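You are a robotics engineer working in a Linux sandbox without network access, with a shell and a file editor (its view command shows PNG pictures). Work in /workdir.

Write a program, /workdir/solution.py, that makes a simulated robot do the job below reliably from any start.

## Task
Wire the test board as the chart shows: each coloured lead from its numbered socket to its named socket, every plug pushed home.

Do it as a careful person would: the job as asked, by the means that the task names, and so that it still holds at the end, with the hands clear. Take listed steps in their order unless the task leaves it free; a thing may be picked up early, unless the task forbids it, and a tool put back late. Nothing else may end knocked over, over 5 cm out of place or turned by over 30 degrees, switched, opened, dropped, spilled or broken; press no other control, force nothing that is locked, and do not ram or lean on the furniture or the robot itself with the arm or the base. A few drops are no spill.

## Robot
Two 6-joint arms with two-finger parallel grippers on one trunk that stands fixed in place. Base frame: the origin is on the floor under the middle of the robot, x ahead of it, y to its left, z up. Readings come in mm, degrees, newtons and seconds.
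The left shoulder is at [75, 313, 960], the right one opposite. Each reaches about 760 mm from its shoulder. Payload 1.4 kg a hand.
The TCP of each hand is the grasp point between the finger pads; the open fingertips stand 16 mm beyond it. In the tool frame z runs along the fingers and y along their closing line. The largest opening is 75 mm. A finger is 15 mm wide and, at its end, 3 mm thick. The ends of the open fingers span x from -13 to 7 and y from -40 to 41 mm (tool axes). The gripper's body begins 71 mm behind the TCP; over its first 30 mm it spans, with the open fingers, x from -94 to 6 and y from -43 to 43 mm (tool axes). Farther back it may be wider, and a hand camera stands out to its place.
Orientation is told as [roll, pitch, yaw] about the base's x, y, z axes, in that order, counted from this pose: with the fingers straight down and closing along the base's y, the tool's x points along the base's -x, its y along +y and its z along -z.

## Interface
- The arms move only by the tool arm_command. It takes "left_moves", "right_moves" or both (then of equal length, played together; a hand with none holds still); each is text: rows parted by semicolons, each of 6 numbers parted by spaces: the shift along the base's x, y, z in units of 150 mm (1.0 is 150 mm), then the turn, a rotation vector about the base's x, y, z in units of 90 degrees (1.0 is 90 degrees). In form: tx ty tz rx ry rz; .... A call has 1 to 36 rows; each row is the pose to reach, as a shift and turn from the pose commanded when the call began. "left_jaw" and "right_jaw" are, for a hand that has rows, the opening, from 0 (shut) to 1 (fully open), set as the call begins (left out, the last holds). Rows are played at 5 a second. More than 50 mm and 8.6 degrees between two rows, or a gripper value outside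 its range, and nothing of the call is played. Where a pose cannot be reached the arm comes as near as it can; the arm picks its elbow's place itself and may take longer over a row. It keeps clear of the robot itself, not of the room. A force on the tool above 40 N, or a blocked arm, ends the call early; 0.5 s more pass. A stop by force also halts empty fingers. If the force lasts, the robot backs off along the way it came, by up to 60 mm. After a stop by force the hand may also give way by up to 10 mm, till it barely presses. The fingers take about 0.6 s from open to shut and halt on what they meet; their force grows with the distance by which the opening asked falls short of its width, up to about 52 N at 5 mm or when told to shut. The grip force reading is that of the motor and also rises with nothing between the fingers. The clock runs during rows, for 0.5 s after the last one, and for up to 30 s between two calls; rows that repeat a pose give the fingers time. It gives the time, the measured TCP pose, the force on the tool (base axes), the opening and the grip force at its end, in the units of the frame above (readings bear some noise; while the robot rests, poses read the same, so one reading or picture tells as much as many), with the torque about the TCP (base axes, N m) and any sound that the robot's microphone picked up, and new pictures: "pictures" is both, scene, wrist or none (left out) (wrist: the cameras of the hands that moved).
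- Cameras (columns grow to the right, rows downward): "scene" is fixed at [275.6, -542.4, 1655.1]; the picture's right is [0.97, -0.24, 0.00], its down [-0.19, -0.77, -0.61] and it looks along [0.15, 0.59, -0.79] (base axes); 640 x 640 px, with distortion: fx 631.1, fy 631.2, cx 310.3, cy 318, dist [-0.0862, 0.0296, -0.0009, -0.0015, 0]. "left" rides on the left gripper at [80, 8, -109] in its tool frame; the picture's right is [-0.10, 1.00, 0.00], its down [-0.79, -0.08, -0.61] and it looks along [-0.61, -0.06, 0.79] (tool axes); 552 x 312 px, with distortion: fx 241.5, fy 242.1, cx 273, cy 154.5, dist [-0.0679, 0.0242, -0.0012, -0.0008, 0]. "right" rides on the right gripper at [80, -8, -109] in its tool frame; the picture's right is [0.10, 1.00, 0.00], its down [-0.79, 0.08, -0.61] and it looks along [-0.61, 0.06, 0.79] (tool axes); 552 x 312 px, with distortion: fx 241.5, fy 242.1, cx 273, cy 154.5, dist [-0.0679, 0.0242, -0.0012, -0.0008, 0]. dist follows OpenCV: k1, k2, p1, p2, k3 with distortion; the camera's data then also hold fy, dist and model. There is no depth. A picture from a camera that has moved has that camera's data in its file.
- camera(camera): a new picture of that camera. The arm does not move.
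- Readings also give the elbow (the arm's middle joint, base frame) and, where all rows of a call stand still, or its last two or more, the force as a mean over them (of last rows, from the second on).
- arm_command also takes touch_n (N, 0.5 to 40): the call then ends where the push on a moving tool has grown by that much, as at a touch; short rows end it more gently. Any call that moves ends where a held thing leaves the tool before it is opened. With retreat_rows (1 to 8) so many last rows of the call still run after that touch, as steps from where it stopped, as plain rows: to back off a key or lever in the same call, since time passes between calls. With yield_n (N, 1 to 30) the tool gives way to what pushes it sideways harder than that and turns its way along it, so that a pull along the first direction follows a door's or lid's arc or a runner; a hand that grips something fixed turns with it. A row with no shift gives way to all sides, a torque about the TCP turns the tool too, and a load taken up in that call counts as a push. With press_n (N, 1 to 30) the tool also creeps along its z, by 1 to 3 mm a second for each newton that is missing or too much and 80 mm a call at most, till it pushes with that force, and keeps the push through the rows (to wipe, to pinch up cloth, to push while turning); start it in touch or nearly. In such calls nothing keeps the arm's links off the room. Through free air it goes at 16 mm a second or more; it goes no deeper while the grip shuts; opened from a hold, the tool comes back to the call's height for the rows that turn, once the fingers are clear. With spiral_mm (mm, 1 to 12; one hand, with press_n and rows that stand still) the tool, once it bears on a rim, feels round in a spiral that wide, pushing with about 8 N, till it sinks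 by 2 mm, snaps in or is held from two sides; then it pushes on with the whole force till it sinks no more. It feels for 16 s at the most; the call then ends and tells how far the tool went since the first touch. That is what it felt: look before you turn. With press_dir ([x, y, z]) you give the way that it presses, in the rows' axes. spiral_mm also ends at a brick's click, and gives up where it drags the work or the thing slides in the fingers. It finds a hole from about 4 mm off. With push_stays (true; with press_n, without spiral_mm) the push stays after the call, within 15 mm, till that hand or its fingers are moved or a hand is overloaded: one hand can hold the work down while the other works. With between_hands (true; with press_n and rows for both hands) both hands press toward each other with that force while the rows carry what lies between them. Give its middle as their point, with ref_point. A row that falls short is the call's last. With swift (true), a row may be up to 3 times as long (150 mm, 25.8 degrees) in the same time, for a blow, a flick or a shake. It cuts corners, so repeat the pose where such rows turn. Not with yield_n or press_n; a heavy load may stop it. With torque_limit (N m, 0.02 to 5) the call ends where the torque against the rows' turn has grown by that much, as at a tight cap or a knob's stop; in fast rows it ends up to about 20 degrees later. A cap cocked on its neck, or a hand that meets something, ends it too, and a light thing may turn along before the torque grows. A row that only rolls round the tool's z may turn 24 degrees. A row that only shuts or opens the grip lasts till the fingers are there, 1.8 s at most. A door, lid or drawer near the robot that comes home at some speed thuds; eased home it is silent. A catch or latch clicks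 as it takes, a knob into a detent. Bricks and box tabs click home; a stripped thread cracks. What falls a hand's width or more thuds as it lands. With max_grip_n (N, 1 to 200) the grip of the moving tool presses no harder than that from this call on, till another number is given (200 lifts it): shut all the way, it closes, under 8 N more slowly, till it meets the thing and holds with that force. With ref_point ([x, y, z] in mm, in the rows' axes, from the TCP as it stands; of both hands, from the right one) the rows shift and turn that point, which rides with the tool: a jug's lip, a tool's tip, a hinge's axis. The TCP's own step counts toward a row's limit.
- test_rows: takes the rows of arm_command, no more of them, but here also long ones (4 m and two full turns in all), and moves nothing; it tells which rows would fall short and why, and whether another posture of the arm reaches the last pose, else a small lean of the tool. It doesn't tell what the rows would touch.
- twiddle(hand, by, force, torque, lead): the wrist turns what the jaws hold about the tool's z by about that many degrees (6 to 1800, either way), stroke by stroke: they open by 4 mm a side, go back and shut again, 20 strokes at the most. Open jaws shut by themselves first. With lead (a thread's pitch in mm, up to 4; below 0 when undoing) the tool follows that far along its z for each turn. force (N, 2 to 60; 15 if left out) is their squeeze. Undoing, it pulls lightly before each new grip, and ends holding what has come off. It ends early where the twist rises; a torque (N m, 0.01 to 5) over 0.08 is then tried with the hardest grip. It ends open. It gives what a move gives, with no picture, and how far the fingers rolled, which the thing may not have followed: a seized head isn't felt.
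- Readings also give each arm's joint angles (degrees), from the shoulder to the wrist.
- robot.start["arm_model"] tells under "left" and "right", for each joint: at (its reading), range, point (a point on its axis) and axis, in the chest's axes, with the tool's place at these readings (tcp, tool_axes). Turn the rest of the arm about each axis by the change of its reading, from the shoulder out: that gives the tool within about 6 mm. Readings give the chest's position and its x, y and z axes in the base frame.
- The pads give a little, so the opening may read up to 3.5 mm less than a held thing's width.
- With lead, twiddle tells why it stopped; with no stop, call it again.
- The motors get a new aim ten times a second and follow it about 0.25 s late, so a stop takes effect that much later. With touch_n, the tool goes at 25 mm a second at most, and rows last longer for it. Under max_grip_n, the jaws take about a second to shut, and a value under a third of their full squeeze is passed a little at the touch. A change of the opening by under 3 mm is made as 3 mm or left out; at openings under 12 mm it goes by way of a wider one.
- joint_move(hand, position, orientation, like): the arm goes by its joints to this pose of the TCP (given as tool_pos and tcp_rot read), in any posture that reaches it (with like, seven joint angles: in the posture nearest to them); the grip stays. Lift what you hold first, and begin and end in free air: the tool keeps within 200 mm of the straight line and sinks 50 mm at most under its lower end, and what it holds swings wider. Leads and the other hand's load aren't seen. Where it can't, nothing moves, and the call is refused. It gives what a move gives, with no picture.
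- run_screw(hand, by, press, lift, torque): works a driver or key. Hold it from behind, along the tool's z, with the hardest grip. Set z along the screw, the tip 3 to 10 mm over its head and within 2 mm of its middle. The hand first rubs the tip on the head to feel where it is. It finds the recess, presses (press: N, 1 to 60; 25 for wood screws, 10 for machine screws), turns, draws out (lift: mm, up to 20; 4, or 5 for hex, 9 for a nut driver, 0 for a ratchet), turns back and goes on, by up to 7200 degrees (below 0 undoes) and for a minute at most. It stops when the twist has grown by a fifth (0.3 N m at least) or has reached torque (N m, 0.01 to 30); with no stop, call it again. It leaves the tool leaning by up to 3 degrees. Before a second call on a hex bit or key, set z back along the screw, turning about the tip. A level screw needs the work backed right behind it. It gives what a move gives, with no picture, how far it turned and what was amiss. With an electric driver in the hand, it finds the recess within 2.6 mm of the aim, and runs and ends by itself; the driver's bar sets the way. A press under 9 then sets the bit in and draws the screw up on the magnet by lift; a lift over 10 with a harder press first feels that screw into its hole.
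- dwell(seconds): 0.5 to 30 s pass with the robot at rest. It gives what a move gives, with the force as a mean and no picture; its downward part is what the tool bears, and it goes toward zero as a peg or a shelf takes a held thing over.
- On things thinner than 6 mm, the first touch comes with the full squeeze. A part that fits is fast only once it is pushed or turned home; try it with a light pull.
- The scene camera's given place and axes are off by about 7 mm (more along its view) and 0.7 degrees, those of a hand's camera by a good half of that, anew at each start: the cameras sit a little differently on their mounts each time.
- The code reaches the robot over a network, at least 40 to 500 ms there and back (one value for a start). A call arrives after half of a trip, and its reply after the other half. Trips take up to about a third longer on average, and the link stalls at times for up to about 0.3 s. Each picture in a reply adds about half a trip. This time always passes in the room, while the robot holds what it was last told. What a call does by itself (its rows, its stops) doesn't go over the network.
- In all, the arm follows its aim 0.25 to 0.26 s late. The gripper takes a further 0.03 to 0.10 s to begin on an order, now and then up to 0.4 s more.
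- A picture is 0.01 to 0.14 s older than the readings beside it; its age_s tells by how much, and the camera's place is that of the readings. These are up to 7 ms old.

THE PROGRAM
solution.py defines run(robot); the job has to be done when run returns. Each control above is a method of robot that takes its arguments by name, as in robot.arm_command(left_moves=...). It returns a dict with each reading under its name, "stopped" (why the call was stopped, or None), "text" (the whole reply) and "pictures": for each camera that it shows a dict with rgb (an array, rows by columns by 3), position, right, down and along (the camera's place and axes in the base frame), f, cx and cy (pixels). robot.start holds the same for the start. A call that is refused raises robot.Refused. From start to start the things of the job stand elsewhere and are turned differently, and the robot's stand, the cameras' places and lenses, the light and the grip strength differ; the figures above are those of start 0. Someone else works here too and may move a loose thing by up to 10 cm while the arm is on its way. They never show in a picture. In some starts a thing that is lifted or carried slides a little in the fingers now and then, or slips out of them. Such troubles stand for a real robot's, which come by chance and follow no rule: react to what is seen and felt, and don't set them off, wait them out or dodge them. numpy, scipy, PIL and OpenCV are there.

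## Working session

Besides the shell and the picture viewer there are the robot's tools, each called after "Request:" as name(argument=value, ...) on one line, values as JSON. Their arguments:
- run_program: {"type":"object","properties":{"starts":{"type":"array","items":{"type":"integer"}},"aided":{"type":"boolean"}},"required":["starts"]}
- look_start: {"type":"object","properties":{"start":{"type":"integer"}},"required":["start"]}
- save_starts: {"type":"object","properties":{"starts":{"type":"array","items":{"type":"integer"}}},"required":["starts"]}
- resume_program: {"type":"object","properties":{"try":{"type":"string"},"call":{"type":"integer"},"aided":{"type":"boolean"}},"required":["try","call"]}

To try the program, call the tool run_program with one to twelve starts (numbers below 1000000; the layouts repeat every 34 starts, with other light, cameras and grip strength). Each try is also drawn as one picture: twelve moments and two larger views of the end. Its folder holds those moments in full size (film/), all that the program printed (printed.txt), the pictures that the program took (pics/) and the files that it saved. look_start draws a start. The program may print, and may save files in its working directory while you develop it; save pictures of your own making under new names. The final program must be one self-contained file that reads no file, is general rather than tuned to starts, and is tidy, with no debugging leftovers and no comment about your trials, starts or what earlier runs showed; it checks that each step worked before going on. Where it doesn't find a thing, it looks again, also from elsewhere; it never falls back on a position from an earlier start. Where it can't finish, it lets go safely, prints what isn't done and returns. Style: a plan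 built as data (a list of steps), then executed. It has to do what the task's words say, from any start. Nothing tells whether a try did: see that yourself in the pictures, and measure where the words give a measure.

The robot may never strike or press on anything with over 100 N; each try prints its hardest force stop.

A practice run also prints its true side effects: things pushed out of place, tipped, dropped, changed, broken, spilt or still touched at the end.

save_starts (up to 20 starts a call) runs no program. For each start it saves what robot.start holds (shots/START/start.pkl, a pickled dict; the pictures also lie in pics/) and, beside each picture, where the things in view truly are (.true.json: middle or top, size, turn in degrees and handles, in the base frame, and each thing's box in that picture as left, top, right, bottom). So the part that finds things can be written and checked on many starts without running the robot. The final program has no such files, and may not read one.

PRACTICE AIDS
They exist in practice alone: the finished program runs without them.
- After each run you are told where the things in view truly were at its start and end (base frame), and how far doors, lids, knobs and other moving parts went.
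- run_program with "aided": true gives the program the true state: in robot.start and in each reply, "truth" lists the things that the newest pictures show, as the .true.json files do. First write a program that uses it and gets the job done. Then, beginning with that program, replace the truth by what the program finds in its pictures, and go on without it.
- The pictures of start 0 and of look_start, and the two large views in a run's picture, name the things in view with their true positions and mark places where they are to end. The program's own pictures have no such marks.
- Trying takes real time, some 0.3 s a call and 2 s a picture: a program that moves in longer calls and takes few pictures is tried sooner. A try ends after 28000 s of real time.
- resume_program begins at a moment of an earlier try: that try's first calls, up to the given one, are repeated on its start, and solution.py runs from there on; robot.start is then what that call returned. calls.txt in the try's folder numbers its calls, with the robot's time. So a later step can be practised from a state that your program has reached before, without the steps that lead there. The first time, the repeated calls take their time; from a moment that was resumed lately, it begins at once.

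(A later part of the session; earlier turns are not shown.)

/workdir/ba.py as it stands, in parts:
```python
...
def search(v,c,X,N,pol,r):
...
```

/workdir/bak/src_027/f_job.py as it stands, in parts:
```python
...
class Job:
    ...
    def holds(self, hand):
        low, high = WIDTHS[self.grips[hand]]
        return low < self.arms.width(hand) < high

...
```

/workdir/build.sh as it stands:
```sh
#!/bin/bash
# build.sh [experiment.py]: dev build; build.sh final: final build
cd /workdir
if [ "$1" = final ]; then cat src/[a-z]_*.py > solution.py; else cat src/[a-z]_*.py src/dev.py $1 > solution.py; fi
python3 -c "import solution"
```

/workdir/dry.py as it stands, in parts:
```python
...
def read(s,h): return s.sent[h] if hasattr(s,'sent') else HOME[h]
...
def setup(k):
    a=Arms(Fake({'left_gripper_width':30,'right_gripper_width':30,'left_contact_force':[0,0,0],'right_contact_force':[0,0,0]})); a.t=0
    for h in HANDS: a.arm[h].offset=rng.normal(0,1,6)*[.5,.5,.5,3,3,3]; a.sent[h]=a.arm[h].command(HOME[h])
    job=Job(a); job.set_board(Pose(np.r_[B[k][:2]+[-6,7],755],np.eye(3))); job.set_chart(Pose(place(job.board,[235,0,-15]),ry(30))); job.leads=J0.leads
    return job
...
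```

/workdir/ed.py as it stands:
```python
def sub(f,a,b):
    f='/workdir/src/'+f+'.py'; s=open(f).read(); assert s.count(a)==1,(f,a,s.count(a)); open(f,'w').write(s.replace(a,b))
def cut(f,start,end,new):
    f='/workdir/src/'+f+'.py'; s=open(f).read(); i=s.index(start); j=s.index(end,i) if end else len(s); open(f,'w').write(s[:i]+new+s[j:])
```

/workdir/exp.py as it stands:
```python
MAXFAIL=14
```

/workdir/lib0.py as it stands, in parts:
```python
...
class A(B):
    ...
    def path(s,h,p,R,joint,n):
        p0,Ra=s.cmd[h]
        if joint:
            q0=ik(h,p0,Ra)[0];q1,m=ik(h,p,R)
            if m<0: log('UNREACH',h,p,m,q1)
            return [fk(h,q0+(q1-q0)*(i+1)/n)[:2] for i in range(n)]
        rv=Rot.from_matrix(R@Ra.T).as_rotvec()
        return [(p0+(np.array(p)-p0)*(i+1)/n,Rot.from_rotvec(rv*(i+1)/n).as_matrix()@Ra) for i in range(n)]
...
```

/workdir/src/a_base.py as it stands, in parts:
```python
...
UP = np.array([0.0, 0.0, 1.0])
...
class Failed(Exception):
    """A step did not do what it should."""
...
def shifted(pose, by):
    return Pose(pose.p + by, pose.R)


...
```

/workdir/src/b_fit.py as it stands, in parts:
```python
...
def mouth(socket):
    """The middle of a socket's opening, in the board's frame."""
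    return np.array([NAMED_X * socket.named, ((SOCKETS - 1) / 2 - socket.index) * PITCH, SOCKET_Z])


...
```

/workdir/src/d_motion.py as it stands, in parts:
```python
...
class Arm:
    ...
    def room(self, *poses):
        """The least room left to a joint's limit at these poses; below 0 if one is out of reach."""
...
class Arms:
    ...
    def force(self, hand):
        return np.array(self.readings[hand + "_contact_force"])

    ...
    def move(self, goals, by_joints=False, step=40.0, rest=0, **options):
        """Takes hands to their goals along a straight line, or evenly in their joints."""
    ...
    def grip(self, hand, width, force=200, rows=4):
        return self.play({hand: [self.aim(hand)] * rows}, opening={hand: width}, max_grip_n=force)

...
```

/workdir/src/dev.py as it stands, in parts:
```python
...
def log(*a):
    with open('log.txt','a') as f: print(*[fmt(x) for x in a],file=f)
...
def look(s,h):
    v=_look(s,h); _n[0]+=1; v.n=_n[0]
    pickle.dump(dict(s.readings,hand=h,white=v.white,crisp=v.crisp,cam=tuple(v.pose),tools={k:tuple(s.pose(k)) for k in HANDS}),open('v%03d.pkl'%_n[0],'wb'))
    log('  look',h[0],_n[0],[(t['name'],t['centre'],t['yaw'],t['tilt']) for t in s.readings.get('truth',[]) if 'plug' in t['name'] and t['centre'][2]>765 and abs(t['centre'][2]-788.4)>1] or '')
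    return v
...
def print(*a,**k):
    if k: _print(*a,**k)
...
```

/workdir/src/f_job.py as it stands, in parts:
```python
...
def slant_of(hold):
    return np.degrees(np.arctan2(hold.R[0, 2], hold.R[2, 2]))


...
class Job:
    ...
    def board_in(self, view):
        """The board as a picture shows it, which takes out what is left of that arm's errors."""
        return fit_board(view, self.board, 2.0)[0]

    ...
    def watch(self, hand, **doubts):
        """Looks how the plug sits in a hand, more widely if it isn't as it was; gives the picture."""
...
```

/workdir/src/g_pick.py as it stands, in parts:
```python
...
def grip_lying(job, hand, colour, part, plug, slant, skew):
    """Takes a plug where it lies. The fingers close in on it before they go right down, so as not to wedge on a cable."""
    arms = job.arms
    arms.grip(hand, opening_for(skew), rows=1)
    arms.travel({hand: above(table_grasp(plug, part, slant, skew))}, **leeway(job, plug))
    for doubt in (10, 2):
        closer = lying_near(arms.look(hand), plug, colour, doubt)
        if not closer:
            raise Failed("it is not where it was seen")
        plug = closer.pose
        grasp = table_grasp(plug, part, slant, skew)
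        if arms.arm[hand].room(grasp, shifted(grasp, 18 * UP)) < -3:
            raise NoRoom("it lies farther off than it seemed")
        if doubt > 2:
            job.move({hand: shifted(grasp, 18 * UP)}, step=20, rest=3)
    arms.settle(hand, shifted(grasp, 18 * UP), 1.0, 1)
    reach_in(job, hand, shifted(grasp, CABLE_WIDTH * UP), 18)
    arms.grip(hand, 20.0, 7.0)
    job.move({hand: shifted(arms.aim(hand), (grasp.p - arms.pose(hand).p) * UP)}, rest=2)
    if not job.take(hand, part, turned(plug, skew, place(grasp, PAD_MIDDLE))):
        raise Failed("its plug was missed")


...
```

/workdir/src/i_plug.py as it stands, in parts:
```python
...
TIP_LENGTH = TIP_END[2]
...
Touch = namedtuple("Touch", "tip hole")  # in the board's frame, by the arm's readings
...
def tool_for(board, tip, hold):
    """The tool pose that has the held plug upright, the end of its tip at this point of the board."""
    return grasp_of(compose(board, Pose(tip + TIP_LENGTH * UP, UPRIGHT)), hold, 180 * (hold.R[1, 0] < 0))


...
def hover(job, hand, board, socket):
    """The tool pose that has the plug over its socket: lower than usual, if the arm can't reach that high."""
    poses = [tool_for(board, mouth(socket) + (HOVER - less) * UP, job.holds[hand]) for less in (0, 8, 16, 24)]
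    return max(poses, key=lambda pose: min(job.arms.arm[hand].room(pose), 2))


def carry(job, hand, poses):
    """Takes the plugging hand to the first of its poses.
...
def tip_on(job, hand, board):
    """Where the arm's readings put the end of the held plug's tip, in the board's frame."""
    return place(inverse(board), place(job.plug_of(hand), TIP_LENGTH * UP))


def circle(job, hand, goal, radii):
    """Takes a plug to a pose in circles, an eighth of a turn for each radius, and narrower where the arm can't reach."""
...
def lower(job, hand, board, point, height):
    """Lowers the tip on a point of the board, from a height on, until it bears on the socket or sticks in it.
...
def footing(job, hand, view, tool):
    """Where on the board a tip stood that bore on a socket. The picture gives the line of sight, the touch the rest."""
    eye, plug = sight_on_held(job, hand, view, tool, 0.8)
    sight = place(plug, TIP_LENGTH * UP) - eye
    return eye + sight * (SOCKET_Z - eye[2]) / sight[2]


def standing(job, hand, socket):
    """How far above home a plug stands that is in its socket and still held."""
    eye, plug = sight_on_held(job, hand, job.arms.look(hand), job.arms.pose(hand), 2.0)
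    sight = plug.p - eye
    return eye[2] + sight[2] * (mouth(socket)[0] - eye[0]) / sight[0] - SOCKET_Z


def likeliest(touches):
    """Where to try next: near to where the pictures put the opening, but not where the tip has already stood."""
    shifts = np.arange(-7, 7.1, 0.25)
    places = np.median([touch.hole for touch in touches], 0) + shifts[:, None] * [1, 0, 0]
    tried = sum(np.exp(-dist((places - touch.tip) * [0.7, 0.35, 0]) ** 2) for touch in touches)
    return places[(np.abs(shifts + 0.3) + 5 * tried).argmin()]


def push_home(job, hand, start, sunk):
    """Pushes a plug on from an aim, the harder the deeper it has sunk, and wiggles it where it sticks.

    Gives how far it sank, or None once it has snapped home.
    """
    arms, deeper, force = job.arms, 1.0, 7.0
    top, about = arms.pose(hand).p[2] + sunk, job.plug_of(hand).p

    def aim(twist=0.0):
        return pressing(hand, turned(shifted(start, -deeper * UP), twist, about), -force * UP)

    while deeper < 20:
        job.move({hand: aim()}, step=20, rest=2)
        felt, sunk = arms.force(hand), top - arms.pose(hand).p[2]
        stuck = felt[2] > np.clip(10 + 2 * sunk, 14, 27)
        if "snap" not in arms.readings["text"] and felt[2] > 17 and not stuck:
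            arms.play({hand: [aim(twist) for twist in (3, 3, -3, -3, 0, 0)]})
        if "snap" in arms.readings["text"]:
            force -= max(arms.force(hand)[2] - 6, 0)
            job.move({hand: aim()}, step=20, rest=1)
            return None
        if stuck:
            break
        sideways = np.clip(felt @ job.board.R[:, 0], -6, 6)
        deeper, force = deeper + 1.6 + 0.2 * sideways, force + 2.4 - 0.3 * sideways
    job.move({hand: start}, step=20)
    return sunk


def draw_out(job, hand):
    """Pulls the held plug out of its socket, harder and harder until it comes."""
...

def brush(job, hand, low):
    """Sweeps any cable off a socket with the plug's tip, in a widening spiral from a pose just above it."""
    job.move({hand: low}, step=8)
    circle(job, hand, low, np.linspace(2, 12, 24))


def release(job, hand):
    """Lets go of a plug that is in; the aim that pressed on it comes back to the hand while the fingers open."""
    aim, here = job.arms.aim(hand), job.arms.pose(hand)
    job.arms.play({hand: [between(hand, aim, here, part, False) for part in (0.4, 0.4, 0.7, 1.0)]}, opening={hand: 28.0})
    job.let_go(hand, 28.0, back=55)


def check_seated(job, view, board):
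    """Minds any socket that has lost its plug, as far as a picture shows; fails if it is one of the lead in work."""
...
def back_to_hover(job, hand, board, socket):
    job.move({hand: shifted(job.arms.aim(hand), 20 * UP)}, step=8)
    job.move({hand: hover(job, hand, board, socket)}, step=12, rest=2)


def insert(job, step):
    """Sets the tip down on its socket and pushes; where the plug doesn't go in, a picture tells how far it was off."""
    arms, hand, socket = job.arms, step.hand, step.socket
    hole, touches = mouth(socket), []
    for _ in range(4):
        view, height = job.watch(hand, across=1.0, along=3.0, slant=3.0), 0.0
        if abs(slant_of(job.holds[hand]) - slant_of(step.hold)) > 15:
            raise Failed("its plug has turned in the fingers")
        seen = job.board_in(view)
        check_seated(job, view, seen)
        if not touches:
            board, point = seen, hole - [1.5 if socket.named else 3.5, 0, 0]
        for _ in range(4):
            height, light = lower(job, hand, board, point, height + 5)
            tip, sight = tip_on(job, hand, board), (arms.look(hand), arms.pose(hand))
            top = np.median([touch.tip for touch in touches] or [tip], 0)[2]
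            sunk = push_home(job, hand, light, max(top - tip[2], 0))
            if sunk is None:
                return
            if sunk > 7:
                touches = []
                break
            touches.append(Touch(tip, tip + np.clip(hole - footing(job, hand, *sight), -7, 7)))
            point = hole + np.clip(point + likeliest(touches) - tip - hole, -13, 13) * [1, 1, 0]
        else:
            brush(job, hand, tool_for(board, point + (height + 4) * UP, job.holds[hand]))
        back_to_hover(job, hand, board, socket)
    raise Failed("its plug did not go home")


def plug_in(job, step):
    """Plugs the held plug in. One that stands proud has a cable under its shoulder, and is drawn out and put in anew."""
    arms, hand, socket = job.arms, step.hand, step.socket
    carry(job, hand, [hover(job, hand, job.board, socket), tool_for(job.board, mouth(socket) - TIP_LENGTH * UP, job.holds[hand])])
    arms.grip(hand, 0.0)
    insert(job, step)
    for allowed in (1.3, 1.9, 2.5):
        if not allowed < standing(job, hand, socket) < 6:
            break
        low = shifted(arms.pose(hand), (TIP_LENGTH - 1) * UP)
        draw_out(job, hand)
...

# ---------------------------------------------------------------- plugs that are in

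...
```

View /workdir/v/m1.png

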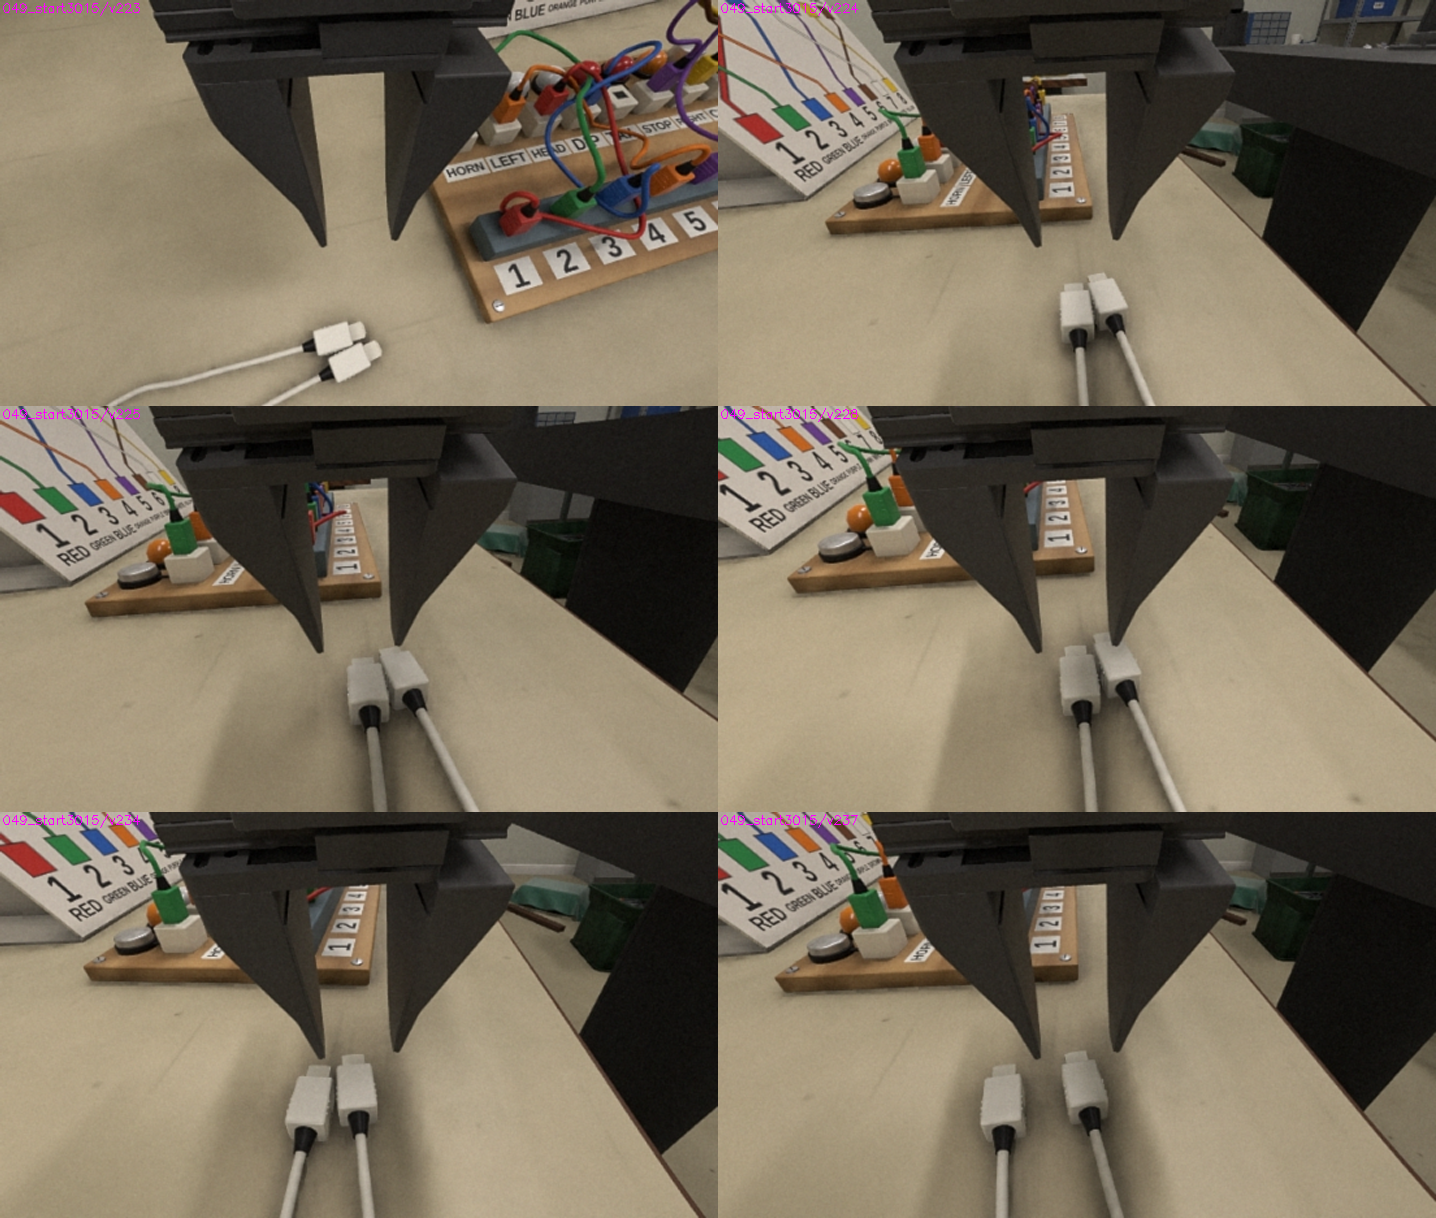

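```bash
cd /workdir && cat > ev_onTop.py <<'EOF'
import re,glob,sys,numpy as np
rows=[]
for f in sorted(sum([glob.glob('runs/%s*/log.txt'%a) for a in sys.argv[1:]],[])):
    L=open(f).read().split('\n'); inpick=False; prev=None
    for i,l in enumerate(L):
        if l.startswith('KEEP'): inpick=l.split()[1]=='pick_up'; col=l.split()[2]; prev=None; near=None
        if not inpick: continue
        if l.startswith('  mv'):
            m=re.search(r't \S+ (\[.*?\]) (\[.*?\]) err (\[.*?\]) F (\[.*?\]) w (\S+)',l); cur=(eval(m[1])[2],eval(m[3])[2],eval(m[4])[2],float(m[5]))
            if prev and prev[0]<785 and prev[3]>27 and 17<cur[3]<26.9 and abs(cur[0]-prev[0])<4:
                nxt=[x for x in L[i+1:i+8] if x.startswith('  mv')][:2]; m2=[re.search(r't \S+ (\[.*?\]) .* w (\S+)',x) for x in nxt]
                fail=any(x.startswith('STEPFAIL') for x in L[i+1:i+5])
                rows.append((f.split('/')[1],col,prev[0],prev[1],prev[2],cur[3],[(eval(x[1])[2],float(x[2])) for x in m2],fail))
            prev=cur
rows.sort(key=lambda r:-r[4]); print(len(rows))
for r in rows[:22]: print(r)
print([r for r in rows[22:] if r[-1]])
EOF
python3 ev_onTop.py 047 048 049; sed -n 585,612p runs/049_start3015/log.txt | cut -c1-170
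```

```text
73
('049_start3015', 'white', 766.0, 11.5, 29.24, 23.6, [(768.2, 23.4), (1001.6, 33.8)], True)
('049_start3015', 'white', 766.6, 10.2, 28.98, 22.0, [(768.5, 21.6), (1001.5, 33.8)], True)
('049_start3015', 'white', 766.6, 10.7, 28.64, 22.0, [(768.4, 22.0), (1001.5, 33.8)], True)
('049_start3015', 'purple', 765.3, 12.4, 25.05, 21.2, [(760.8, 21.4), (760.4, 0.0)], True)
('049_start3015', 'white', 763.8, 4.8, 18.34, 20.8, [(762.0, 20.8), (757.5, 9.4)], True)
('048_start3003', 'blue', 755.6, 4.9, 7.05, 21.1, [(754.6, 21.1), (754.4, 6.1)], True)
('049_start3009', 'yellow', 762.6, 2.2, 2.57, 19.5, [(758.6, 19.5), (758.4, 13.5)], False)
('048_start3003', 'orange', 761.1, -0.2, 2.56, 19.2, [(757.8, 19.2), (756.9, 15.4)], False)
('049_start3013', 'yellow', 763.7, 2.2, 2.36, 20.6, [(759.3, 20.6), (759.2, 15.2)], False)
('049_start3009', 'orange', 760.8, -0.3, 2.1, 19.8, [(757.5, 19.8), (758.2, 15.2)], False)
('049_start3013', 'red', 764.3, 2.0, 2.09, 20.6, [(759.9, 20.6), (760.0, 14.8)], False)
('048_start3005', 'white', 761.3, 3.2, 2.02, 20.8, [(759.1, 20.8), (758.8, 15.0)], False)
('048_start3008', 'red', 761.2, 1.1, 2.01, 20.7, [(758.6, 20.7), (757.7, 15.1)], False)
('048_start3001', 'yellow', 760.5, -1.4, 1.95, 20.6, [(757.6, 20.6), (757.4, 15.0)], False)
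('048_start3008', 'brown', 761.7, 1.3, 1.89, 21.0, [(759.3, 21.0), (759.1, 14.8)], False)
('048_start3001', 'white', 762.0, 3.0, 1.88, 19.9, [(757.9, 19.9), (757.8, 15.0)], False)
('048_start3003', 'yellow', 762.1, 1.2, 1.87, 20.7, [(758.1, 20.7), (758.2, 15.2)], False)
('048_start3001', 'green', 760.4, 1.8, 1.84, 20.6, [(757.7, 20.6), (757.8, 15.0)], False)
('049_start3010', 'white', 760.7, -0.2, 1.84, 20.9, [(758.1, 20.9), (758.1, 14.9)], False)
('048_start3001', 'orange', 761.6, 1.1, 1.81, 20.3, [(758.2, 20.3), (757.8, 15.0)], False)
('048_start3003', 'red', 760.9, 2.6, 1.79, 21.1, [(757.1, 21.1), (756.9, 14.8)], False)
('048_start3005', 'purple', 762.8, 2.5, 1.76, 19.9, [(761.0, 19.9), (760.6, 15.1)], False)
[]
  mv l t 672.8 [602.9, 230.5, 758.8] [0.1, -25.0, -71.4] err [1.0, 0.1, 1.8] F [3.82, 0.29, 0.49] w 19.8  
  mv l t 674.1 [602.9, 230.4, 757.7] [0.0, -25.0, -71.4] err [1.0, -0.0, 3.7] F [-5.43, 0.24, 1.9] w 19.8  
  mv l t 676.5 [603.1, 230.5, 757.2] [0.1, -25.1, -71.5] err [1.2, 0.1, 3.2] F [-4.65, 0.22, 2.03] w 15.2  
  mv l t 677.8 [603.1, 230.2, 792.7] [0.1, -25.1, -71.5] err [1.3, -0.2, -1.3] F [7.6, 0.9, -2.0] w 15.2  
  mv l t 680.7 [441.4, 286.6, 801.6] [-0.2, -24.6, -71.2] err [-0.1, -0.9, 0.7] F [3.46, 0.04, -1.32] w 15.2  
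  mv l t 682.5 [441.9, 287.5, 765.7] [0.2, -24.8, -71.5] err [0.3, -0.0, 2.7] F [0.5, -0.3, 1.3] w 15.2  
  mv l t 684.2 [442.3, 288.0, 765.1] [0.0, -24.8, -71.3] err [0.8, 0.5, 2.1] F [-3.05, -0.96, 1.03] w 34.2  
  mv l t 685.5 [434.5, 307.8, 808.0] [-0.5, -24.6, -70.9] err [-0.2, 0.2, -0.2] F [2.0, -0.5, -2.7] w 34.2  
  mv r t 686.8 [279.1, -428.9, 1000.2] [-0.1, -0.2, -0.1] err [-0.9, 1.1, 0.2] F [-0.04, 0.11, -0.16] w 25.8  
  mv l t 691.0 [470.8, 301.1, 859.0] [-0.3, 9.7, 27.8] err [1.1, -1.5, 1.9] F [-6.49, -0.64, -0.19] w 34.2  
  look l 80 
lying_plugs 0.6s purple [(65, [442.0, 270.0, 746.0], -108)]
plan_pick 0.0s left front [437.9, 258.6, 746.0] [-65, 0]
  mv r t 693.2 [279.1, -428.9, 1000.2] [-0.1, -0.2, -0.1] err [-0.9, 1.1, 0.2] F [0.2, -0.09, 0.13] w 25.8  
  mv l t 694.3 [470.8, 301.2, 859.4] [-0.2, 9.7, 28.1] err [1.2, -1.4, 2.3] F [-5.9, -0.6, -0.49] w 30.4  
  mv l t 699.3 [444.8, 275.3, 810.2] [-0.6, -24.7, -107.6] err [1.2, -0.9, 0.2] F [4.16, -0.02, -0.96] w 30.4  
  look l 81 
plug_near 0.1s 55.56 d [0.3, -1.9, -0.3] turn 3.81 [441.9, 268.1, 745.4] wide -18 lean 91
plug_near 0.4s 61.02 d [0.0, -2.1, -0.6] turn 5.78 [441.7, 267.9, 745.1] wide -19 lean 92
  mv l t 701.8 [439.8, 259.8, 777.1] [-0.3, -24.8, -108.6] err [0.7, -0.2, 1.7] F [-3.5, 0.1, 1.17] w 30.4  
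  look l 82 
plug_near 0.0s 47.19 d [0.4, -1.6, -0.3] turn 1.93 [442.1, 266.3, 744.8] wide -19 lean 91
plug_near 0.1s 46.98 d [0.4, -1.6, -0.4] turn 2.24 [442.1, 266.3, 744.8] wide -19 lean 91
  mv l t 703.5 [440.0, 259.0, 776.1] [-0.1, -24.8, -108.7] err [1.3, 0.3, 2.5] F [-1.67, 0.11, 1.36] w 30.4  
  mv l t 705.2 [440.1, 258.8, 767.4] [-0.1, -24.8, -108.5] err [2.0, 0.7, 8.8] F [0.95, 1.98, 17.75] w 30.2  
  mv l t 706.5 [437.3, 258.7, 765.3] [-0.5, -25.1, -108.2] err [-0.0, 1.0, 12.4] F [2.35, 2.75, 25.05] w 30.2  
  mv l t 708.4 [434.5, 259.1, 765.5] [-1.5, -25.3, -107.5] err [-2.9, 1.5, 12.5] F [0.24, 3.63, 25.67] w 21.2  
  mv l t 709.8 [431.5, 258.7, 760.8] [-2.4, -25.4, -107.0] err [-5.8, 1.1, 16.2] F [-0.13, 4.6, 31.71] w 21.4  
```

```bash
cd /workdir && grep -n "^BAR\|^NAMED_X\|^SOCKET_Z\|^WOOD\|^PITCH" src/*.py; cat > e50.py <<'EOF'
import sys; sys.path.insert(0,'/workdir')
from ed import *
sub('i_plug','''    Gives how far it sank, or None once it has snapped home.
''','''    Gives how far it sank, and the force that it took to snap home: None if it didn't.
''')
sub('i_plug','''            force -= max(arms.force(hand)[2] - 6, 0)
            job.move({hand: aim()}, step=20, rest=1)
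            return None
''','''            needed = arms.force(hand)[2]
            force -= max(needed - 6, 0)
            job.move({hand: aim()}, step=20, rest=1)
            return sunk, needed
''')
sub('i_plug','''    job.move({hand: start}, step=20)
    return sunk
''','''    job.move({hand: start}, step=20)
    return sunk, None
''')
cut('i_plug','def brush(job','def release(','''def brush(job, hand, socket, low):
    """Sweeps any cable off a socket with the plug's tip, about a pose just above it: toward the other row, then all round."""
    way = job.board.R[:, 0] * (-1 if socket.named else 1)
    for by, up in ((0, 12), (-11, 12), (-11, 0), (28, 0), (28, 14), (0, 14), (0, 0)):
        pose = shifted(low, by * way + up * UP)
        if job.arms.arm[hand].room(pose) > 0:
            job.move({hand: pose}, step=8)
    circle(job, hand, low, np.linspace(2, 12, 24))


''')
cut('i_plug','def insert(job','# ---------------------------------------------------------------- plugs that are in','''def insert(job, step):
    """Sets the tip down on its socket and pushes; where the plug doesn't go in, a picture tells how far it was off.

    Gives the force at which it snapped home.
    """
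    arms, hand, socket = job.arms, step.hand, step.socket
    hole, touches = mouth(socket), []
    for _ in range(6):
        view, height = job.watch(hand, across=1.0, along=3.0, slant=3.0), 0.0
        if abs(slant_of(job.holds[hand]) - slant_of(step.hold)) > 15:
            raise Failed("its plug has turned in the fingers")
        seen = job.board_in(view)
        check_seated(job, view, seen)
        if not touches:
            board, point = seen, hole - [1.5, 0, 0]
        for _ in range(3):
            height, light = lower(job, hand, board, point, height + 5)
            tip, sight = tip_on(job, hand, board), (arms.look(hand), arms.pose(hand))
            top = np.median([touch.tip for touch in touches] or [tip], 0)[2]
            sunk, needed = push_home(job, hand, light, max(top - tip[2], 0))
            if needed is not None:
                return needed
            if sunk > 7:
                touches = []
                break
            touches.append(Touch(tip, tip + np.clip(hole - footing(job, hand, *sight), -7, 7)))
            point = hole + np.clip(point + likeliest(touches) - tip - hole, -13, 13) * [1, 1, 0]
        else:
            over = np.median([touch.hole for touch in touches], 0) * [1, 1, 0] + (top + 1) * UP
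            brush(job, hand, socket, tool_for(board, over, job.holds[hand]))
        back_to_hover(job, hand, board, socket)
    raise Failed("its plug did not go home")


def plug_in(job, step):
    """Plugs the held plug in; if it went hard or stands proud, as on a cable, draws it out and does so anew."""
    arms, hand, socket = job.arms, step.hand, step.socket
    carry(job, hand, [hover(job, hand, job.board, socket), tool_for(job.board, mouth(socket) - TIP_LENGTH * UP, job.holds[hand])])
    arms.grip(hand, 0.0)
    needed = insert(job, step)
    for most_force, most_height in ((19, 1.3), (21, 1.7), (25, 2.3)):
        if needed < most_force and not most_height < standing(job, hand, socket) < 6:
            break
        low = shifted(arms.pose(hand), (TIP_LENGTH - 1) * UP)
        draw_out(job, hand)
        brush(job, hand, socket, low)
        back_to_hover(job, hand, job.board, socket)
        needed = insert(job, step)
    job.seated.add(socket)
    release(job, hand)


''')
sub('g_pick','''    arms.grip(hand, 20.0, 7.0)
''','''    if arms.force(hand)[2] > 10 and arms.pose(hand).p[2] - arms.aim(hand).p[2] > 3:
        arms.grip(hand, 56.0)  # which draws the thing aside
        raise Failed("a finger came down on something")
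    arms.grip(hand, 20.0, 7.0)
''')
EOF
python3 e50.py && sed -i "s/^spy('push_home'.*/spy('push_home',lambda r,*a:(r[1] is not None,*r))/" src/dev.py && ./build.sh exp.py; grep -n "def lower" -A28 src/i_plug.py | head -5; grep -h -B1 -A1 '^lower' runs/049_start3010/log.txt | head -12 | cut -c1-150
```

```text
src/b_fit.py:123:PITCH, NAMED_X, SOCKET_Z, BOARD_Z = 42.0, 95.0, 22.0, TABLE_Z + 15
src/b_fit.py:124:BAR = np.array([[-14.0, -167.0, 0.0], [14.0, 167.0, SOCKET_Z]])
src/b_fit.py:126:WOOD = np.array([[-54.0, -179.0], [163.0, 179.0]])
92:def lower(job, hand, board, point, height):
93-    """Lowers the tip on a point of the board, from a height on, until it bears on the socket or sticks in it.
94-
95-    It circles on the way, so that no cable is dragged down under the plug's shoulder. Gives the height that it
96-    took, and the last aim at which it hardly pressed.
  mv l t 257.6 [512.4, 65.6, 812.1] [-0.2, -22.6, 0.5] err [-0.8, -0.9, 4.2] F [2.6, -2.4, 7.9] w 14.9  
lower 0.1s at [-1.5, 0.0, 0.0] bears -4.8
  look l 38 
--
  mv l t 324.9 [419.9, -18.8, 815.2] [-0.1, -33.9, 0.7] err [0.2, 0.2, 4.1] F [0.3, -1.9, 9.4] w 14.6  
lower 0.1s at [-3.5, 0.0, 0.0] bears -5.3
  look l 46 
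--
  mv l t 344.3 [423.5, -18.9, 812.7] [0.0, -33.8, 0.7] err [0.4, -0.5, 4.2] F [-1.0, 1.3, 7.5] w 14.6  
lower 0.1s at [-0.1, 0.6, 0.0] bears -7.9
  look l 47 
--
```

```bash
cd /workdir && python3 - <<'EOF'
import sys; sys.path.insert(0,'/workdir')
from ed import *
sub('i_plug','(top + 1) * UP','(top + 0.5) * UP')
EOF
cat src/b_fit.py src/e_survey.py
```

```text
# ---------------------------------------------------------------- fitting models to edges

Edges = namedtuple("Edges", "points along weight bright")


def box_hides(eye, points, low, high):
    """Whether a box lies between the eye and the points (all in the box's frame)."""
    way = eye - points
    way = np.where(np.abs(way) < 1e-6, 1e-6, way)
    a, b = (np.asarray(low) - points) / way, (np.asarray(high) - points) / way
    enter, leave = np.minimum(a, b).max(-1), np.maximum(a, b).min(-1)
    return (leave > np.maximum(enter, 0)) & (enter < 1)


def trace_edges(view, points, along, reach, bright=None):
    """Seeks the picture's edge across each model edge.

    Gives the offset in pixels, its strength, the strength right on the model's edge, and how
    the offset follows a move of the point. With bright (a step toward the brighter side), only
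    edges of that sense count.
    """
    at = view.pixels(points)
    tangent = unit(view.pixels(points + 0.3 * along) - at)
    normal = tangent[..., ::-1] * [1, -1]
    slope = np.stack([((view.pixels(points + 0.3 * axis) - at) * normal).sum(-1) / 0.3 for axis in np.eye(3)], -1)
    pace = max(0.5, reach / 8)
    count = int(np.ceil(reach / pace)) + 1
    offsets = np.arange(-count, count + 1) * pace
    line = at[..., None, :] + normal[..., None, :] * offsets[:, None]
    colour = sum(view.sample(line + k * tangent[..., None, :]) for k in (-1.2, 0.0, 1.2)) / 3
    change = colour[..., 2:, :] - colour[..., :-2, :]
    strength = np.sqrt((change ** 2).sum(-1))
    if bright is not None:
        sense = np.sign((slope * bright).sum(-1))[..., None]
        strength = strength * (change.sum(-1) * sense >= 0)
    offsets = offsets[1:-1]
    best = (np.sqrt(strength) * (1 - 0.4 * (offsets / offsets[-1]) ** 2)).argmax(-1).clip(1, len(offsets) - 2)
    before, peak, after = (np.take_along_axis(strength, best[..., None] + k, -1)[..., 0] for k in (-1, 0, 1))
    offset = offsets[best] + pace * np.clip(0.5 * (before - after) / np.minimum(before - 2 * peak + after, -1e-3), -1, 1)
    seen = view.inside(at, 2)
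    return offset, peak * seen, strength[..., count - 1] * seen, slope


def fit_poses(views, p, R, model, prior, spread, reaches):
    """Refines many poses of a model at once.

    model(eye) gives the edges that show from eye, in the model's frame. The poses are drawn
    toward prior, whose spread is a 6 by 6 matrix (mm and radians). Gives places, axes and
    each pose's support in the pictures.
    """
    precision = np.linalg.inv(spread)
    for reach in reaches:
        away = np.c_[p - prior.p, rotvec(R @ np.swapaxes(prior.R, -1, -2))]
        normal, pull = np.tile(precision, (len(p), 1, 1)), -away @ precision
        support = -0.5 * np.einsum("hi,ij,hj->h", away, precision, away)
        for view in views:
            edges = model(np.einsum("hji,hj->hi", R, view.pose.p - p))
            turned = [None if v is None else v @ np.swapaxes(R, 1, 2) for v in (edges.points, edges.along, edges.bright)]
            points = turned[0] + p[:, None]
            offset, strength, on_edge, slope = trace_edges(view, points, turned[1], reach, turned[2])
            weight = edges.weight * (view.sample(view.pixels(points), view.covered) == 0)
            support += (weight * (np.log1p(on_edge / (6 * view.crisp)) - 0.6)).sum(1)
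            scale = max(0.4, reach / 3)
            weight = weight * strength ** 2 / (strength ** 2 + 64) / (scale ** 2 + offset ** 2)
            jacobian = np.concatenate([slope, np.cross(turned[0], slope)], -1)
            normal += np.einsum("hn,hni,hnj->hij", weight, jacobian, jacobian)
            pull += np.einsum("hn,hni->hi", weight * offset, jacobian)
        step = np.linalg.solve(normal, pull[..., None])[..., 0]
        p, R = p + step[:, :3], rotmat(step[:, 3:]) @ R
    return p, R, support


def spread_of(mm, degrees, axes=np.eye(3)):
    """The spread of a pose, from standard deviations along and about the given axes."""
    frame = np.kron(np.eye(2), axes)
    return frame @ np.diag(np.r_[np.ones(3) * mm, np.radians(np.ones(3) * degrees)] ** 2) @ frame.T


# ---------------------------------------------------------------- the hand in its own camera
# Points on the open finger at +y, in the tool's frame.

FINGER_OUTSIDE = np.array([(4.5, 40.9, 14.5), (4.5, 45.3, -9.5), (4.5, 62.0, -50.0)])
FINGER_INSIDE = np.array([(-8.5, 37.5, 11.5), (-15.5, 37.5, 0.5), (-26.5, 37.5, -14.5), (-40.5, 37.5, -36.5)])
FINGER_END = np.array([4.5, 39.2, 15.8])
OPEN = 75.0


def hand_mask(view, tool, width):
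    """The pixels that the camera's own gripper covers."""
    tip = np.r_[FINGER_OUTSIDE[:2], FINGER_INSIDE[:2], [FINGER_END, (4.5, 37.5, 15.8)]]
    root = np.r_[FINGER_OUTSIDE[1:], FINGER_INSIDE[1:], [(4.5, 63, -70), (-58, 37.5, -55)]]
    parts = [(part - [0, (OPEN - width) / 2, 0]) * [1, s, 1] for part in (tip, root) for s in (1, -1)]
    parts.append(np.array(list(itertools.product((4.5,), (-20 - width * 0.6, 20 + width * 0.6), (-60, -125)))))
    mask = np.zeros(view.rgb.shape[:2], np.uint8)
    for part in parts:
        cv2.fillConvexPoly(mask, cv2.convexHull(view.pixels(place(tool, part)).round().astype(np.int32)), 1)
    return cv2.dilate(mask, np.ones((3, 3), np.uint8))


def fit_mount(pictures, mount):
    """The camera's true pose on its tool, from the outline of the open fingers."""
    rows = []
    for s in (1, -1):
        for line, out in ((FINGER_OUTSIDE * [1, s, 1], s), (FINGER_INSIDE * [1, s, 1], -s)):
            rows += [np.r_[a + t * (b - a), unit(b - a), 0, out, 0]
                     for a, b in zip(line, line[1:]) for t in np.linspace(0.15, 0.85, 6)]
        rows += [np.r_[FINGER_END * [1, s, 1], 0, 1, 0, UP]] * 4
    points, along, bright = np.split(np.array(rows), 3, axis=1)
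    starts = mount.p + np.array(list(itertools.product((-5.0, 0.0, 5.0), repeat=3)))
    p, R, support = fit_poses([View(picture, mount) for picture in pictures], starts, np.tile(np.eye(3), (27, 1, 1)),
                              lambda eye: Edges(points - mount.p, along, np.ones((len(eye), len(points))), bright),
                              Pose(mount.p, np.eye(3)), spread_of(4, 0.2), (8, 6, 4, 3, 2, 1.5, 1.5))
    best = support.argmax()
    return compose(inverse(Pose(p[best] - R[best] @ mount.p, R[best])), mount)


# ---------------------------------------------------------------- the board
# Its frame: origin on the wood under the middle of the numbered row, x toward the named row, y along the rows.

SOCKETS = 8
PITCH, NAMED_X, SOCKET_Z, BOARD_Z = 42.0, 95.0, 22.0, TABLE_Z + 15
BAR = np.array([[-14.0, -167.0, 0.0], [14.0, 167.0, SOCKET_Z]])
BLOCK = np.array([[-12.0, -13.0, 0.0], [12.0, 13.0, SOCKET_Z]])
WOOD = np.array([[-54.0, -179.0], [163.0, 179.0]])
NUMBER_LABEL = np.array([[-41.0, -15.0], [-19.0, 15.0]])
NAME_LABEL = np.array([[57.0, -20.0], [73.0, 20.0]])
HOLE = np.array([[-4.35, -6.0], [4.35, 6.0]])

Socket = namedtuple("Socket", "named index")


def mouth(socket):
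    """The middle of a socket's opening, in the board's frame."""
    return np.array([NAMED_X * socket.named, ((SOCKETS - 1) / 2 - socket.index) * PITCH, SOCKET_Z])


def board_edges():
    rows = []

    def outline(corners, z, inside_bright, sides, count):
        (x0, y0), (x1, y1) = corners[0][:2], corners[1][:2]
        for t in (np.arange(count) + 0.7) / (count + 0.4):
            x, y = x0 + t * (x1 - x0), y0 + t * (y1 - y0)
            for side, point, inward in (("f", (x0, y), (1, 0)), ("b", (x1, y), (-1, 0)),
                                        ("r", (x, y0), (0, 1)), ("l", (x, y1), (0, -1))):
                if side in sides:
                    rows.append([*point, z, inward[1], inward[0], 0, *np.multiply(inward, inside_bright), 0])

    for index in range(SOCKETS):
        near, far = mouth(Socket(False, index))[:2], mouth(Socket(True, index))[:2]
        outline(NUMBER_LABEL + near, 0, 1, "fbrl", 4)
        outline(NAME_LABEL + near, 0, 1, "fb", 4)
        outline(NAME_LABEL + near, 0, 1, "rl", 2)
        outline(HOLE + far, SOCKET_Z, -1, "fbrl", 3)
        outline(BLOCK[:, :2] + far, SOCKET_Z, 1, "brl", 3)
        rows += [[*far + BLOCK[0, :2] * [1, side], z, *UP, 1, side, 0] for side in (1, -1) for z in (4.5, 11, 17.5)]
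    outline(BAR, 0, -1, "f", 24)
    outline(BAR, SOCKET_Z, -1, "b", 24)
    outline(BAR, SOCKET_Z, -1, "rl", 4)
    return np.split(np.array(rows, float), 3, axis=1)


BOARD_EDGES = board_edges()


def board_model(eye):
    points, along, bright = BOARD_EDGES
    boxes = [BAR] + [BLOCK + mouth(Socket(True, index)) * [1, 1, 0] for index in range(SOCKETS)]
    hidden = np.any([box_hides(eye[:, None], points, low + 0.6, high - 0.6) for low, high in boxes], 0)
    return Edges(points, along, 1.0 - hidden, bright)


def fit_board(view, guess, doubt=4.0):
    """The board as this picture shows it, from a guess good to about doubt, and its support."""
    steps = (-1.5, 0, 1.5)
    starts = guess.p + doubt * np.array(list(itertools.product(steps, steps, (0,))))
    p, R, support = fit_poses([view], starts, np.tile(guess.R, (len(starts), 1, 1)), board_model, guess,
                              spread_of(2 * doubt, doubt / 2), (7, 6, 5, 4, 3, 2, 1.5, 1.5))
    best = support.argmax()
    return Pose(p[best], R[best]), support[best]


def crispness(view, board):
    """How strongly a picture shows the board's edges, as a share of what a bright, sharp camera does."""
    edges = board_model(place(inverse(board), [view.pose.p]))
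    points = place(board, edges.points)
    strength = trace_edges(view, points, edges.along @ board.R.T, 1.5)[2]
    return np.clip(np.median(strength[(edges.weight[0] > 0) & view.shows(view.pixels(points))]) / 70, 0.5, 1.0)


def seek_board(view):
    """Finds the board anywhere on the table, by its blue bar and white labels on brown wood.

    The camera may look some degrees off its readings, so several leans of it are tried.
    """
    warmth = np.log((view.rgb[..., 0] + 8) / (view.rgb[..., 2] + 8))
    warmth = np.clip(warmth - np.median(warmth[view.covered == 0]), -0.5, 0.5) * (view.covered == 0)
    cell, half = 4.0, np.array([112.0, 200.0])
    around = np.stack(np.mgrid[-half[0]:half[0]:cell, -half[1]:half[1]:cell], -1)
    kernels = {}
    for yaw in range(-18, 19, 3):
        x, y = np.moveaxis(around @ rz(yaw)[:2, :2], -1, 0)
        on_wood = (x > WOOD[0, 0]) & (np.abs(y) < WOOD[1, 1])
        label = (x > NUMBER_LABEL[0, 0]) & (x < NUMBER_LABEL[1, 0]) & (np.abs(wrap(y - PITCH / 2, PITCH)) < NUMBER_LABEL[1, 1])
        label |= (x > NAME_LABEL[0, 0]) & (x < NAME_LABEL[1, 0])
        low = on_wood * ((x < BAR[0, 0] - 2) | ((x > 42) & (x < 80))) - 2.0 * label * (np.abs(y) < 168)
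        kernels[yaw] = (low.astype(np.float32), -np.float32((np.abs(x) < BAR[1, 0]) & (np.abs(y) < BAR[1, 1])))
    ground = np.stack(np.mgrid[120:780:cell, -480:600:cell], -1)
    found = []
    for a, b in itertools.product(range(-8, 9, 4), repeat=2):
        lean = Pose(view.pose.p - rx(a) @ ry(b) @ view.pose.p, rx(a) @ ry(b))
        flats = []
        for z in (BOARD_Z, BOARD_Z + SOCKET_Z):
            pixels = view.pixels(place(lean, np.dstack([ground, np.full(ground.shape[:2], z)])))
            flats.append(np.float32(view.sample(pixels, np.float32(warmth)) * view.inside(pixels)))
        for yaw, pair in kernels.items():
            score = sum(cv2.matchTemplate(flat, kernel, cv2.TM_CCORR) for flat, kernel in zip(flats, pair))
            i, j = np.unravel_index(score.argmax(), score.shape)
            found.append((score[i, j], compose(lean, Pose(np.r_[ground[i, j] + half, BOARD_Z], rz(yaw)))))
    found.sort(key=lambda item: -item[0])
    best = max((fit_board(view, guess, 6.0) for _, guess in found[:6]), key=lambda item: item[1])[0]
    return max((fit_board(view, shifted(best, k * PITCH * best.R[:, 1])) for k in range(-3, 4)), key=lambda item: item[1])


# ---------------------------------------------------------------- the plug
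# Its frame: origin in the middle of the body's shoulder, z toward the tip, x along the body's wider side.

BODY = np.array([[-8.0, -7.0, -24.0], [8.0, 7.0, 0.0]])
TIP = np.array([[-5.25, -3.75, 0.0], [5.25, 3.75, 8.5]])
TIP_END = np.array([3.6, 2.9, 10.0])
ROUNDING, BOOT_END, BOOT_RADII = 1.2, -33.0, (4.5, 2.9)


def plug_edges():
    """Rows of point, direction, the normals of the two faces that meet there, and the rounding."""
    rows = []

    def edge(a, b, first, second, count, radius=0.0):
        first, second = unit(first), unit(second)
        for t in (np.arange(count) + 0.8) / (count + 0.6):
            rows.append(np.r_[a + t * (b - a) - radius * (first + second), unit(b - a), first, second, radius])

    for sx, sy in itertools.product((1, -1), repeat=2):
        for (low, high), count, radius in ((BODY, 6, ROUNDING), (TIP, 3, 0.0)):
            corner = high * [sx, sy, 0]
            edge(corner + UP * low[2], corner + UP * high[2], (sx, 0, 0), (0, sy, 0), count, radius)
    for axis, sign in itertools.product((0, 1), (1, -1)):
        out, across = sign * np.eye(3)[axis], np.eye(3)[1 - axis]
        for half, z, first, second, radius in ((BODY[1], BODY[0, 2], out, -UP, ROUNDING), (BODY[1], 0, out, UP, ROUNDING),
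                                               (TIP[1], 0, out, out, 0.0), (TIP[1], TIP[1, 2], out, out + UP, 0.0),
                                               (TIP_END, TIP_END[2], out + UP, UP, 0.0)):
            middle, span = out * half[axis] + UP * z, across * half[1 - axis]
            edge(middle - span, middle + span, first, second, 4 if radius else 3, radius)
    return np.split(np.array(rows), [3, 6, 9, 12], axis=1)


PLUG_EDGES = plug_edges()


def plug_model(eye):
    points, along, first, second, radius = PLUG_EDGES
    way = unit(eye[:, None] - points)
    facing = np.stack([(way * first).sum(-1), (way * second).sum(-1)])
    front, outline = facing.max(0), facing.min(0) < 0
    inner = 0.4 * np.clip(facing.min(0) / 0.2 - 1, 0, 1)
    weight = np.clip(front / 0.1, 0, 1) * np.where(outline | (first == second).all(1), 1.0, inner)
    grazing = unit(np.cross(way, along))
    grazing *= np.sign((grazing * (first + second)).sum(-1, keepdims=True))
    points = points + radius * np.where(outline[..., None], grazing, unit(first + second))
    sideways, toward = unit(np.cross(eye, UP))[:, None], unit(eye * [1, 1, 0])[:, None]
    t, sign = np.array([0.25, 0.55, 0.85] * 2)[:, None], np.repeat([1, -1], 3)[:, None]
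    slant = sideways * sign * (BOOT_RADII[1] - BOOT_RADII[0]) + UP * (BOOT_END - BODY[0, 2])
    boot = sideways * sign * BOOT_RADII[0] + UP * BODY[0, 2] + t * slant
    points = np.concatenate([points, boot, toward * BOOT_RADII[1] + UP * BOOT_END], 1)
    along = np.concatenate([np.broadcast_to(along, way.shape), unit(slant), sideways], 1)
    weight = np.c_[weight, np.ones((len(eye), len(t))), np.full(len(eye), 2.0)]
    for (low, high), margin in ((BODY, 0.7), (TIP, 0.3)):
        weight = weight * ~box_hides(eye[:, None], points, low + margin, high - margin)
    return Edges(points, along, weight, None)


# ---------------------------------------------------------------- finding the board and the arms' errors

Sighting = namedtuple("Sighting", "hand read board")  # a tool reading, and the board in that camera's frame

GOOD_BOARD = 250.0
HOME = {hand: Pose(np.array([280.0, 430.0 * SIDE[hand], 1000.0]), pointing(0, 0)) for hand in HANDS}
FLEX = np.array([0.0, 0.2, 0.6, 1.0, 1.0, 0.5])


def calibrate(arms, sightings):
    """Sets the arms' errors so that all sightings agree on one level board, and gives that board."""
    doubt = np.r_[0.5, 0.5, 0.6, 4, 4, 4, 0.6, 0.8, 0.8, 0.8, 0.3, 0.3, 0.3]
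    mounts = {hand: arms.arm[hand].seen_mount for hand in HANDS if arms.arm[hand].seen_mount}
    middle = [NAMED_X / 2, 0, SOCKET_Z / 2]

    def apply(x):
        for (hand, mount), y in zip(mounts.items(), x[3:].reshape(len(mounts), -1) * doubt):
            arm = arms.arm[hand]
            arm.offset, arm.flex = y[:6], FLEX * (1 + y[6])
            arm.mount = Pose(mount.p + y[7:10], rotmat(np.radians(y[10:])) @ mount.R)
        return Pose(np.array([x[0], x[1], BOARD_Z]), rz(x[2]))

    def misfit(x):
        board, rows = apply(x), [x[3:], [x[2] / 5]]
        for hand, read, seen in sightings:
            seen = compose(compose(arms.arm[hand].true(read), arms.arm[hand].mount), seen)
            rows += [place(seen, middle) - place(board, middle), np.degrees(rotvec(seen.R @ board.R.T)) * 4]
        return np.concatenate(rows)

    start = np.r_[450.0, 50.0, 0.0, np.zeros(len(mounts) * len(doubt))]
    return apply(least_squares(misfit, least_squares(misfit, start).x, loss="soft_l1", f_scale=2.0).x)


def aimed_at(target, R, distance, lead=0.3):
    """The tool pose whose camera has the target just clear of its fingertips."""
    return Pose(target - R @ (np.array([80.0, 0.0, -109.0]) + distance * unit([-lead, 0, 1])), R)


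def survey(arms):
    """Shows the board to each hand's camera from several postures; gives the board."""
    sightings, board = [], None
    arms.travel(HOME)
    for hand in HANDS:
        s, whites, crisp = SIDE[hand], [], []
        places = [(330, 100 * s), (300, 20 * s), (380, 180 * s)]
        if board is not None:
            places.insert(0, (np.clip(board.p[0] - 110, 270, 380), s * np.clip(s * board.p[1] + 30, -40, 200)))
        for x, y in places:
            arms.travel(*arms.best([{hand: Pose(np.array([x, y, 1010.0]), pointing(-10 * s, tilt))}] for tilt in range(5, 45, 4)))
            view = arms.look(hand)
            seen, support = seek_board(view)
            if support > GOOD_BOARD:
                break
        else:
            raise Failed("the board was not found")
        for posture in (None, (0, 35, 240), (-45, 42, 260), (25, 15, 250), (-60, 10, 280), (0, 40, 200)):
            if posture:
                yaw, tilt, distance = posture
                arms.travel(*arms.best([{hand: aimed_at(place(board, [50, s * y, 10]), pointing(s * yaw * k, tilt + more), distance)}]
                                       for k in (1, 0.5, 0, -1) for more in (0, 10, 20) for y in (0, 40, 80, 120)))
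                view = arms.look(hand)
                seen, support = fit_board(view, board, 6.0)
            if support > GOOD_BOARD:
                sightings.append(Sighting(hand, arms.read(hand), compose(inverse(view.pose), seen)))
                board = calibrate(arms, sightings)
                whites += list(label_white(view, seen))
                crisp.append(crispness(view, seen))
        arms.arm[hand].white, arms.arm[hand].crisp = np.median(whites, 0), np.median(crisp)
        arms.travel({hand: HOME[hand]})
    return board


def study_chart(arms, board):
    """Looks at the chart until all its squares have been read; gives its pose and the leads that it asks for."""
    chart = Pose(place(board, [260, 0, -15]), board.R @ ry(CHART_LEAN))
    first = "left" if board.p[1] > 0 else "right"
    for hand in (first, OTHER[first]):
        for yaw, distance, lead in ((0, 520, 0.38), (0, 560, 0.34), (-15, 520, 0.38), (15, 520, 0.42), (0, 460, 0.36)):
            target, facing = place(chart, [0, 0, 160]), heading(chart.R[:, 0]) + yaw
            arms.travel(*arms.best([{hand: aimed_at(target, pointing(facing - SIDE[hand] * turn, tilt), distance - less, lead)}]
                                   for less in (0, 50, 100) for turn in (0, 10, 20, 30) for tilt in (48, 40, 56)))
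            seen, squares = read_chart(arms.look(hand), board)
            if np.isfinite(squares[..., 0]).sum() > SOCKETS:
                chart = seen
            leads = leads_of(squares)
            if leads:
                arms.travel({hand: HOME[hand]})
                return chart, leads
        arms.travel({hand: HOME[hand]})
    raise Failed("the chart could not be read")


def look_down(arms, hand, target, distance):
    """A picture of a place on the table, from as steeply above as the arm can."""
    toward = heading(target - shoulder(hand))
    arms.travel(*arms.best([{hand: aimed_at(target, pointing(toward + turn, tilt), distance)}]
                           for tilt in range(-10, 60, 5) for turn in (0, 30, -30, 90, -90)))
    return arms.look(hand)
```

```bash
cd /workdir && cat > exp.py <<'EOF'
MAXFAIL=14
_standing=standing; _rng=np.random.default_rng(5); _last=[None]
def standing(job,hand,socket):
    r=_standing(job,hand,socket); first=_last[0]!=socket; _last[0]=socket
    if first and len(job.seated)>=6 and _rng.random()<0.3: log('FORCED redo'); return 2.0
    return r
EOF
./build.sh exp.py; sed -i "s/'left_contact_force':\[0,0,0\],'right_contact_force':\[0,0,0\]/'left_contact_force':[0,0,1],'right_contact_force':[0,0,1]/" dry.py; N=4 timeout 300 python3 dry.py 24 & N=4 timeout 300 python3 dry.py 26; wait; cp -r src bak/src_050
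```

```text
26 [364. 164.] orL25/25 grL25/25 puL25/25 brL25/25 16s
24 [394. 124.] orL25/35 grL25/35 puL25/35 brL25/35 17s
```

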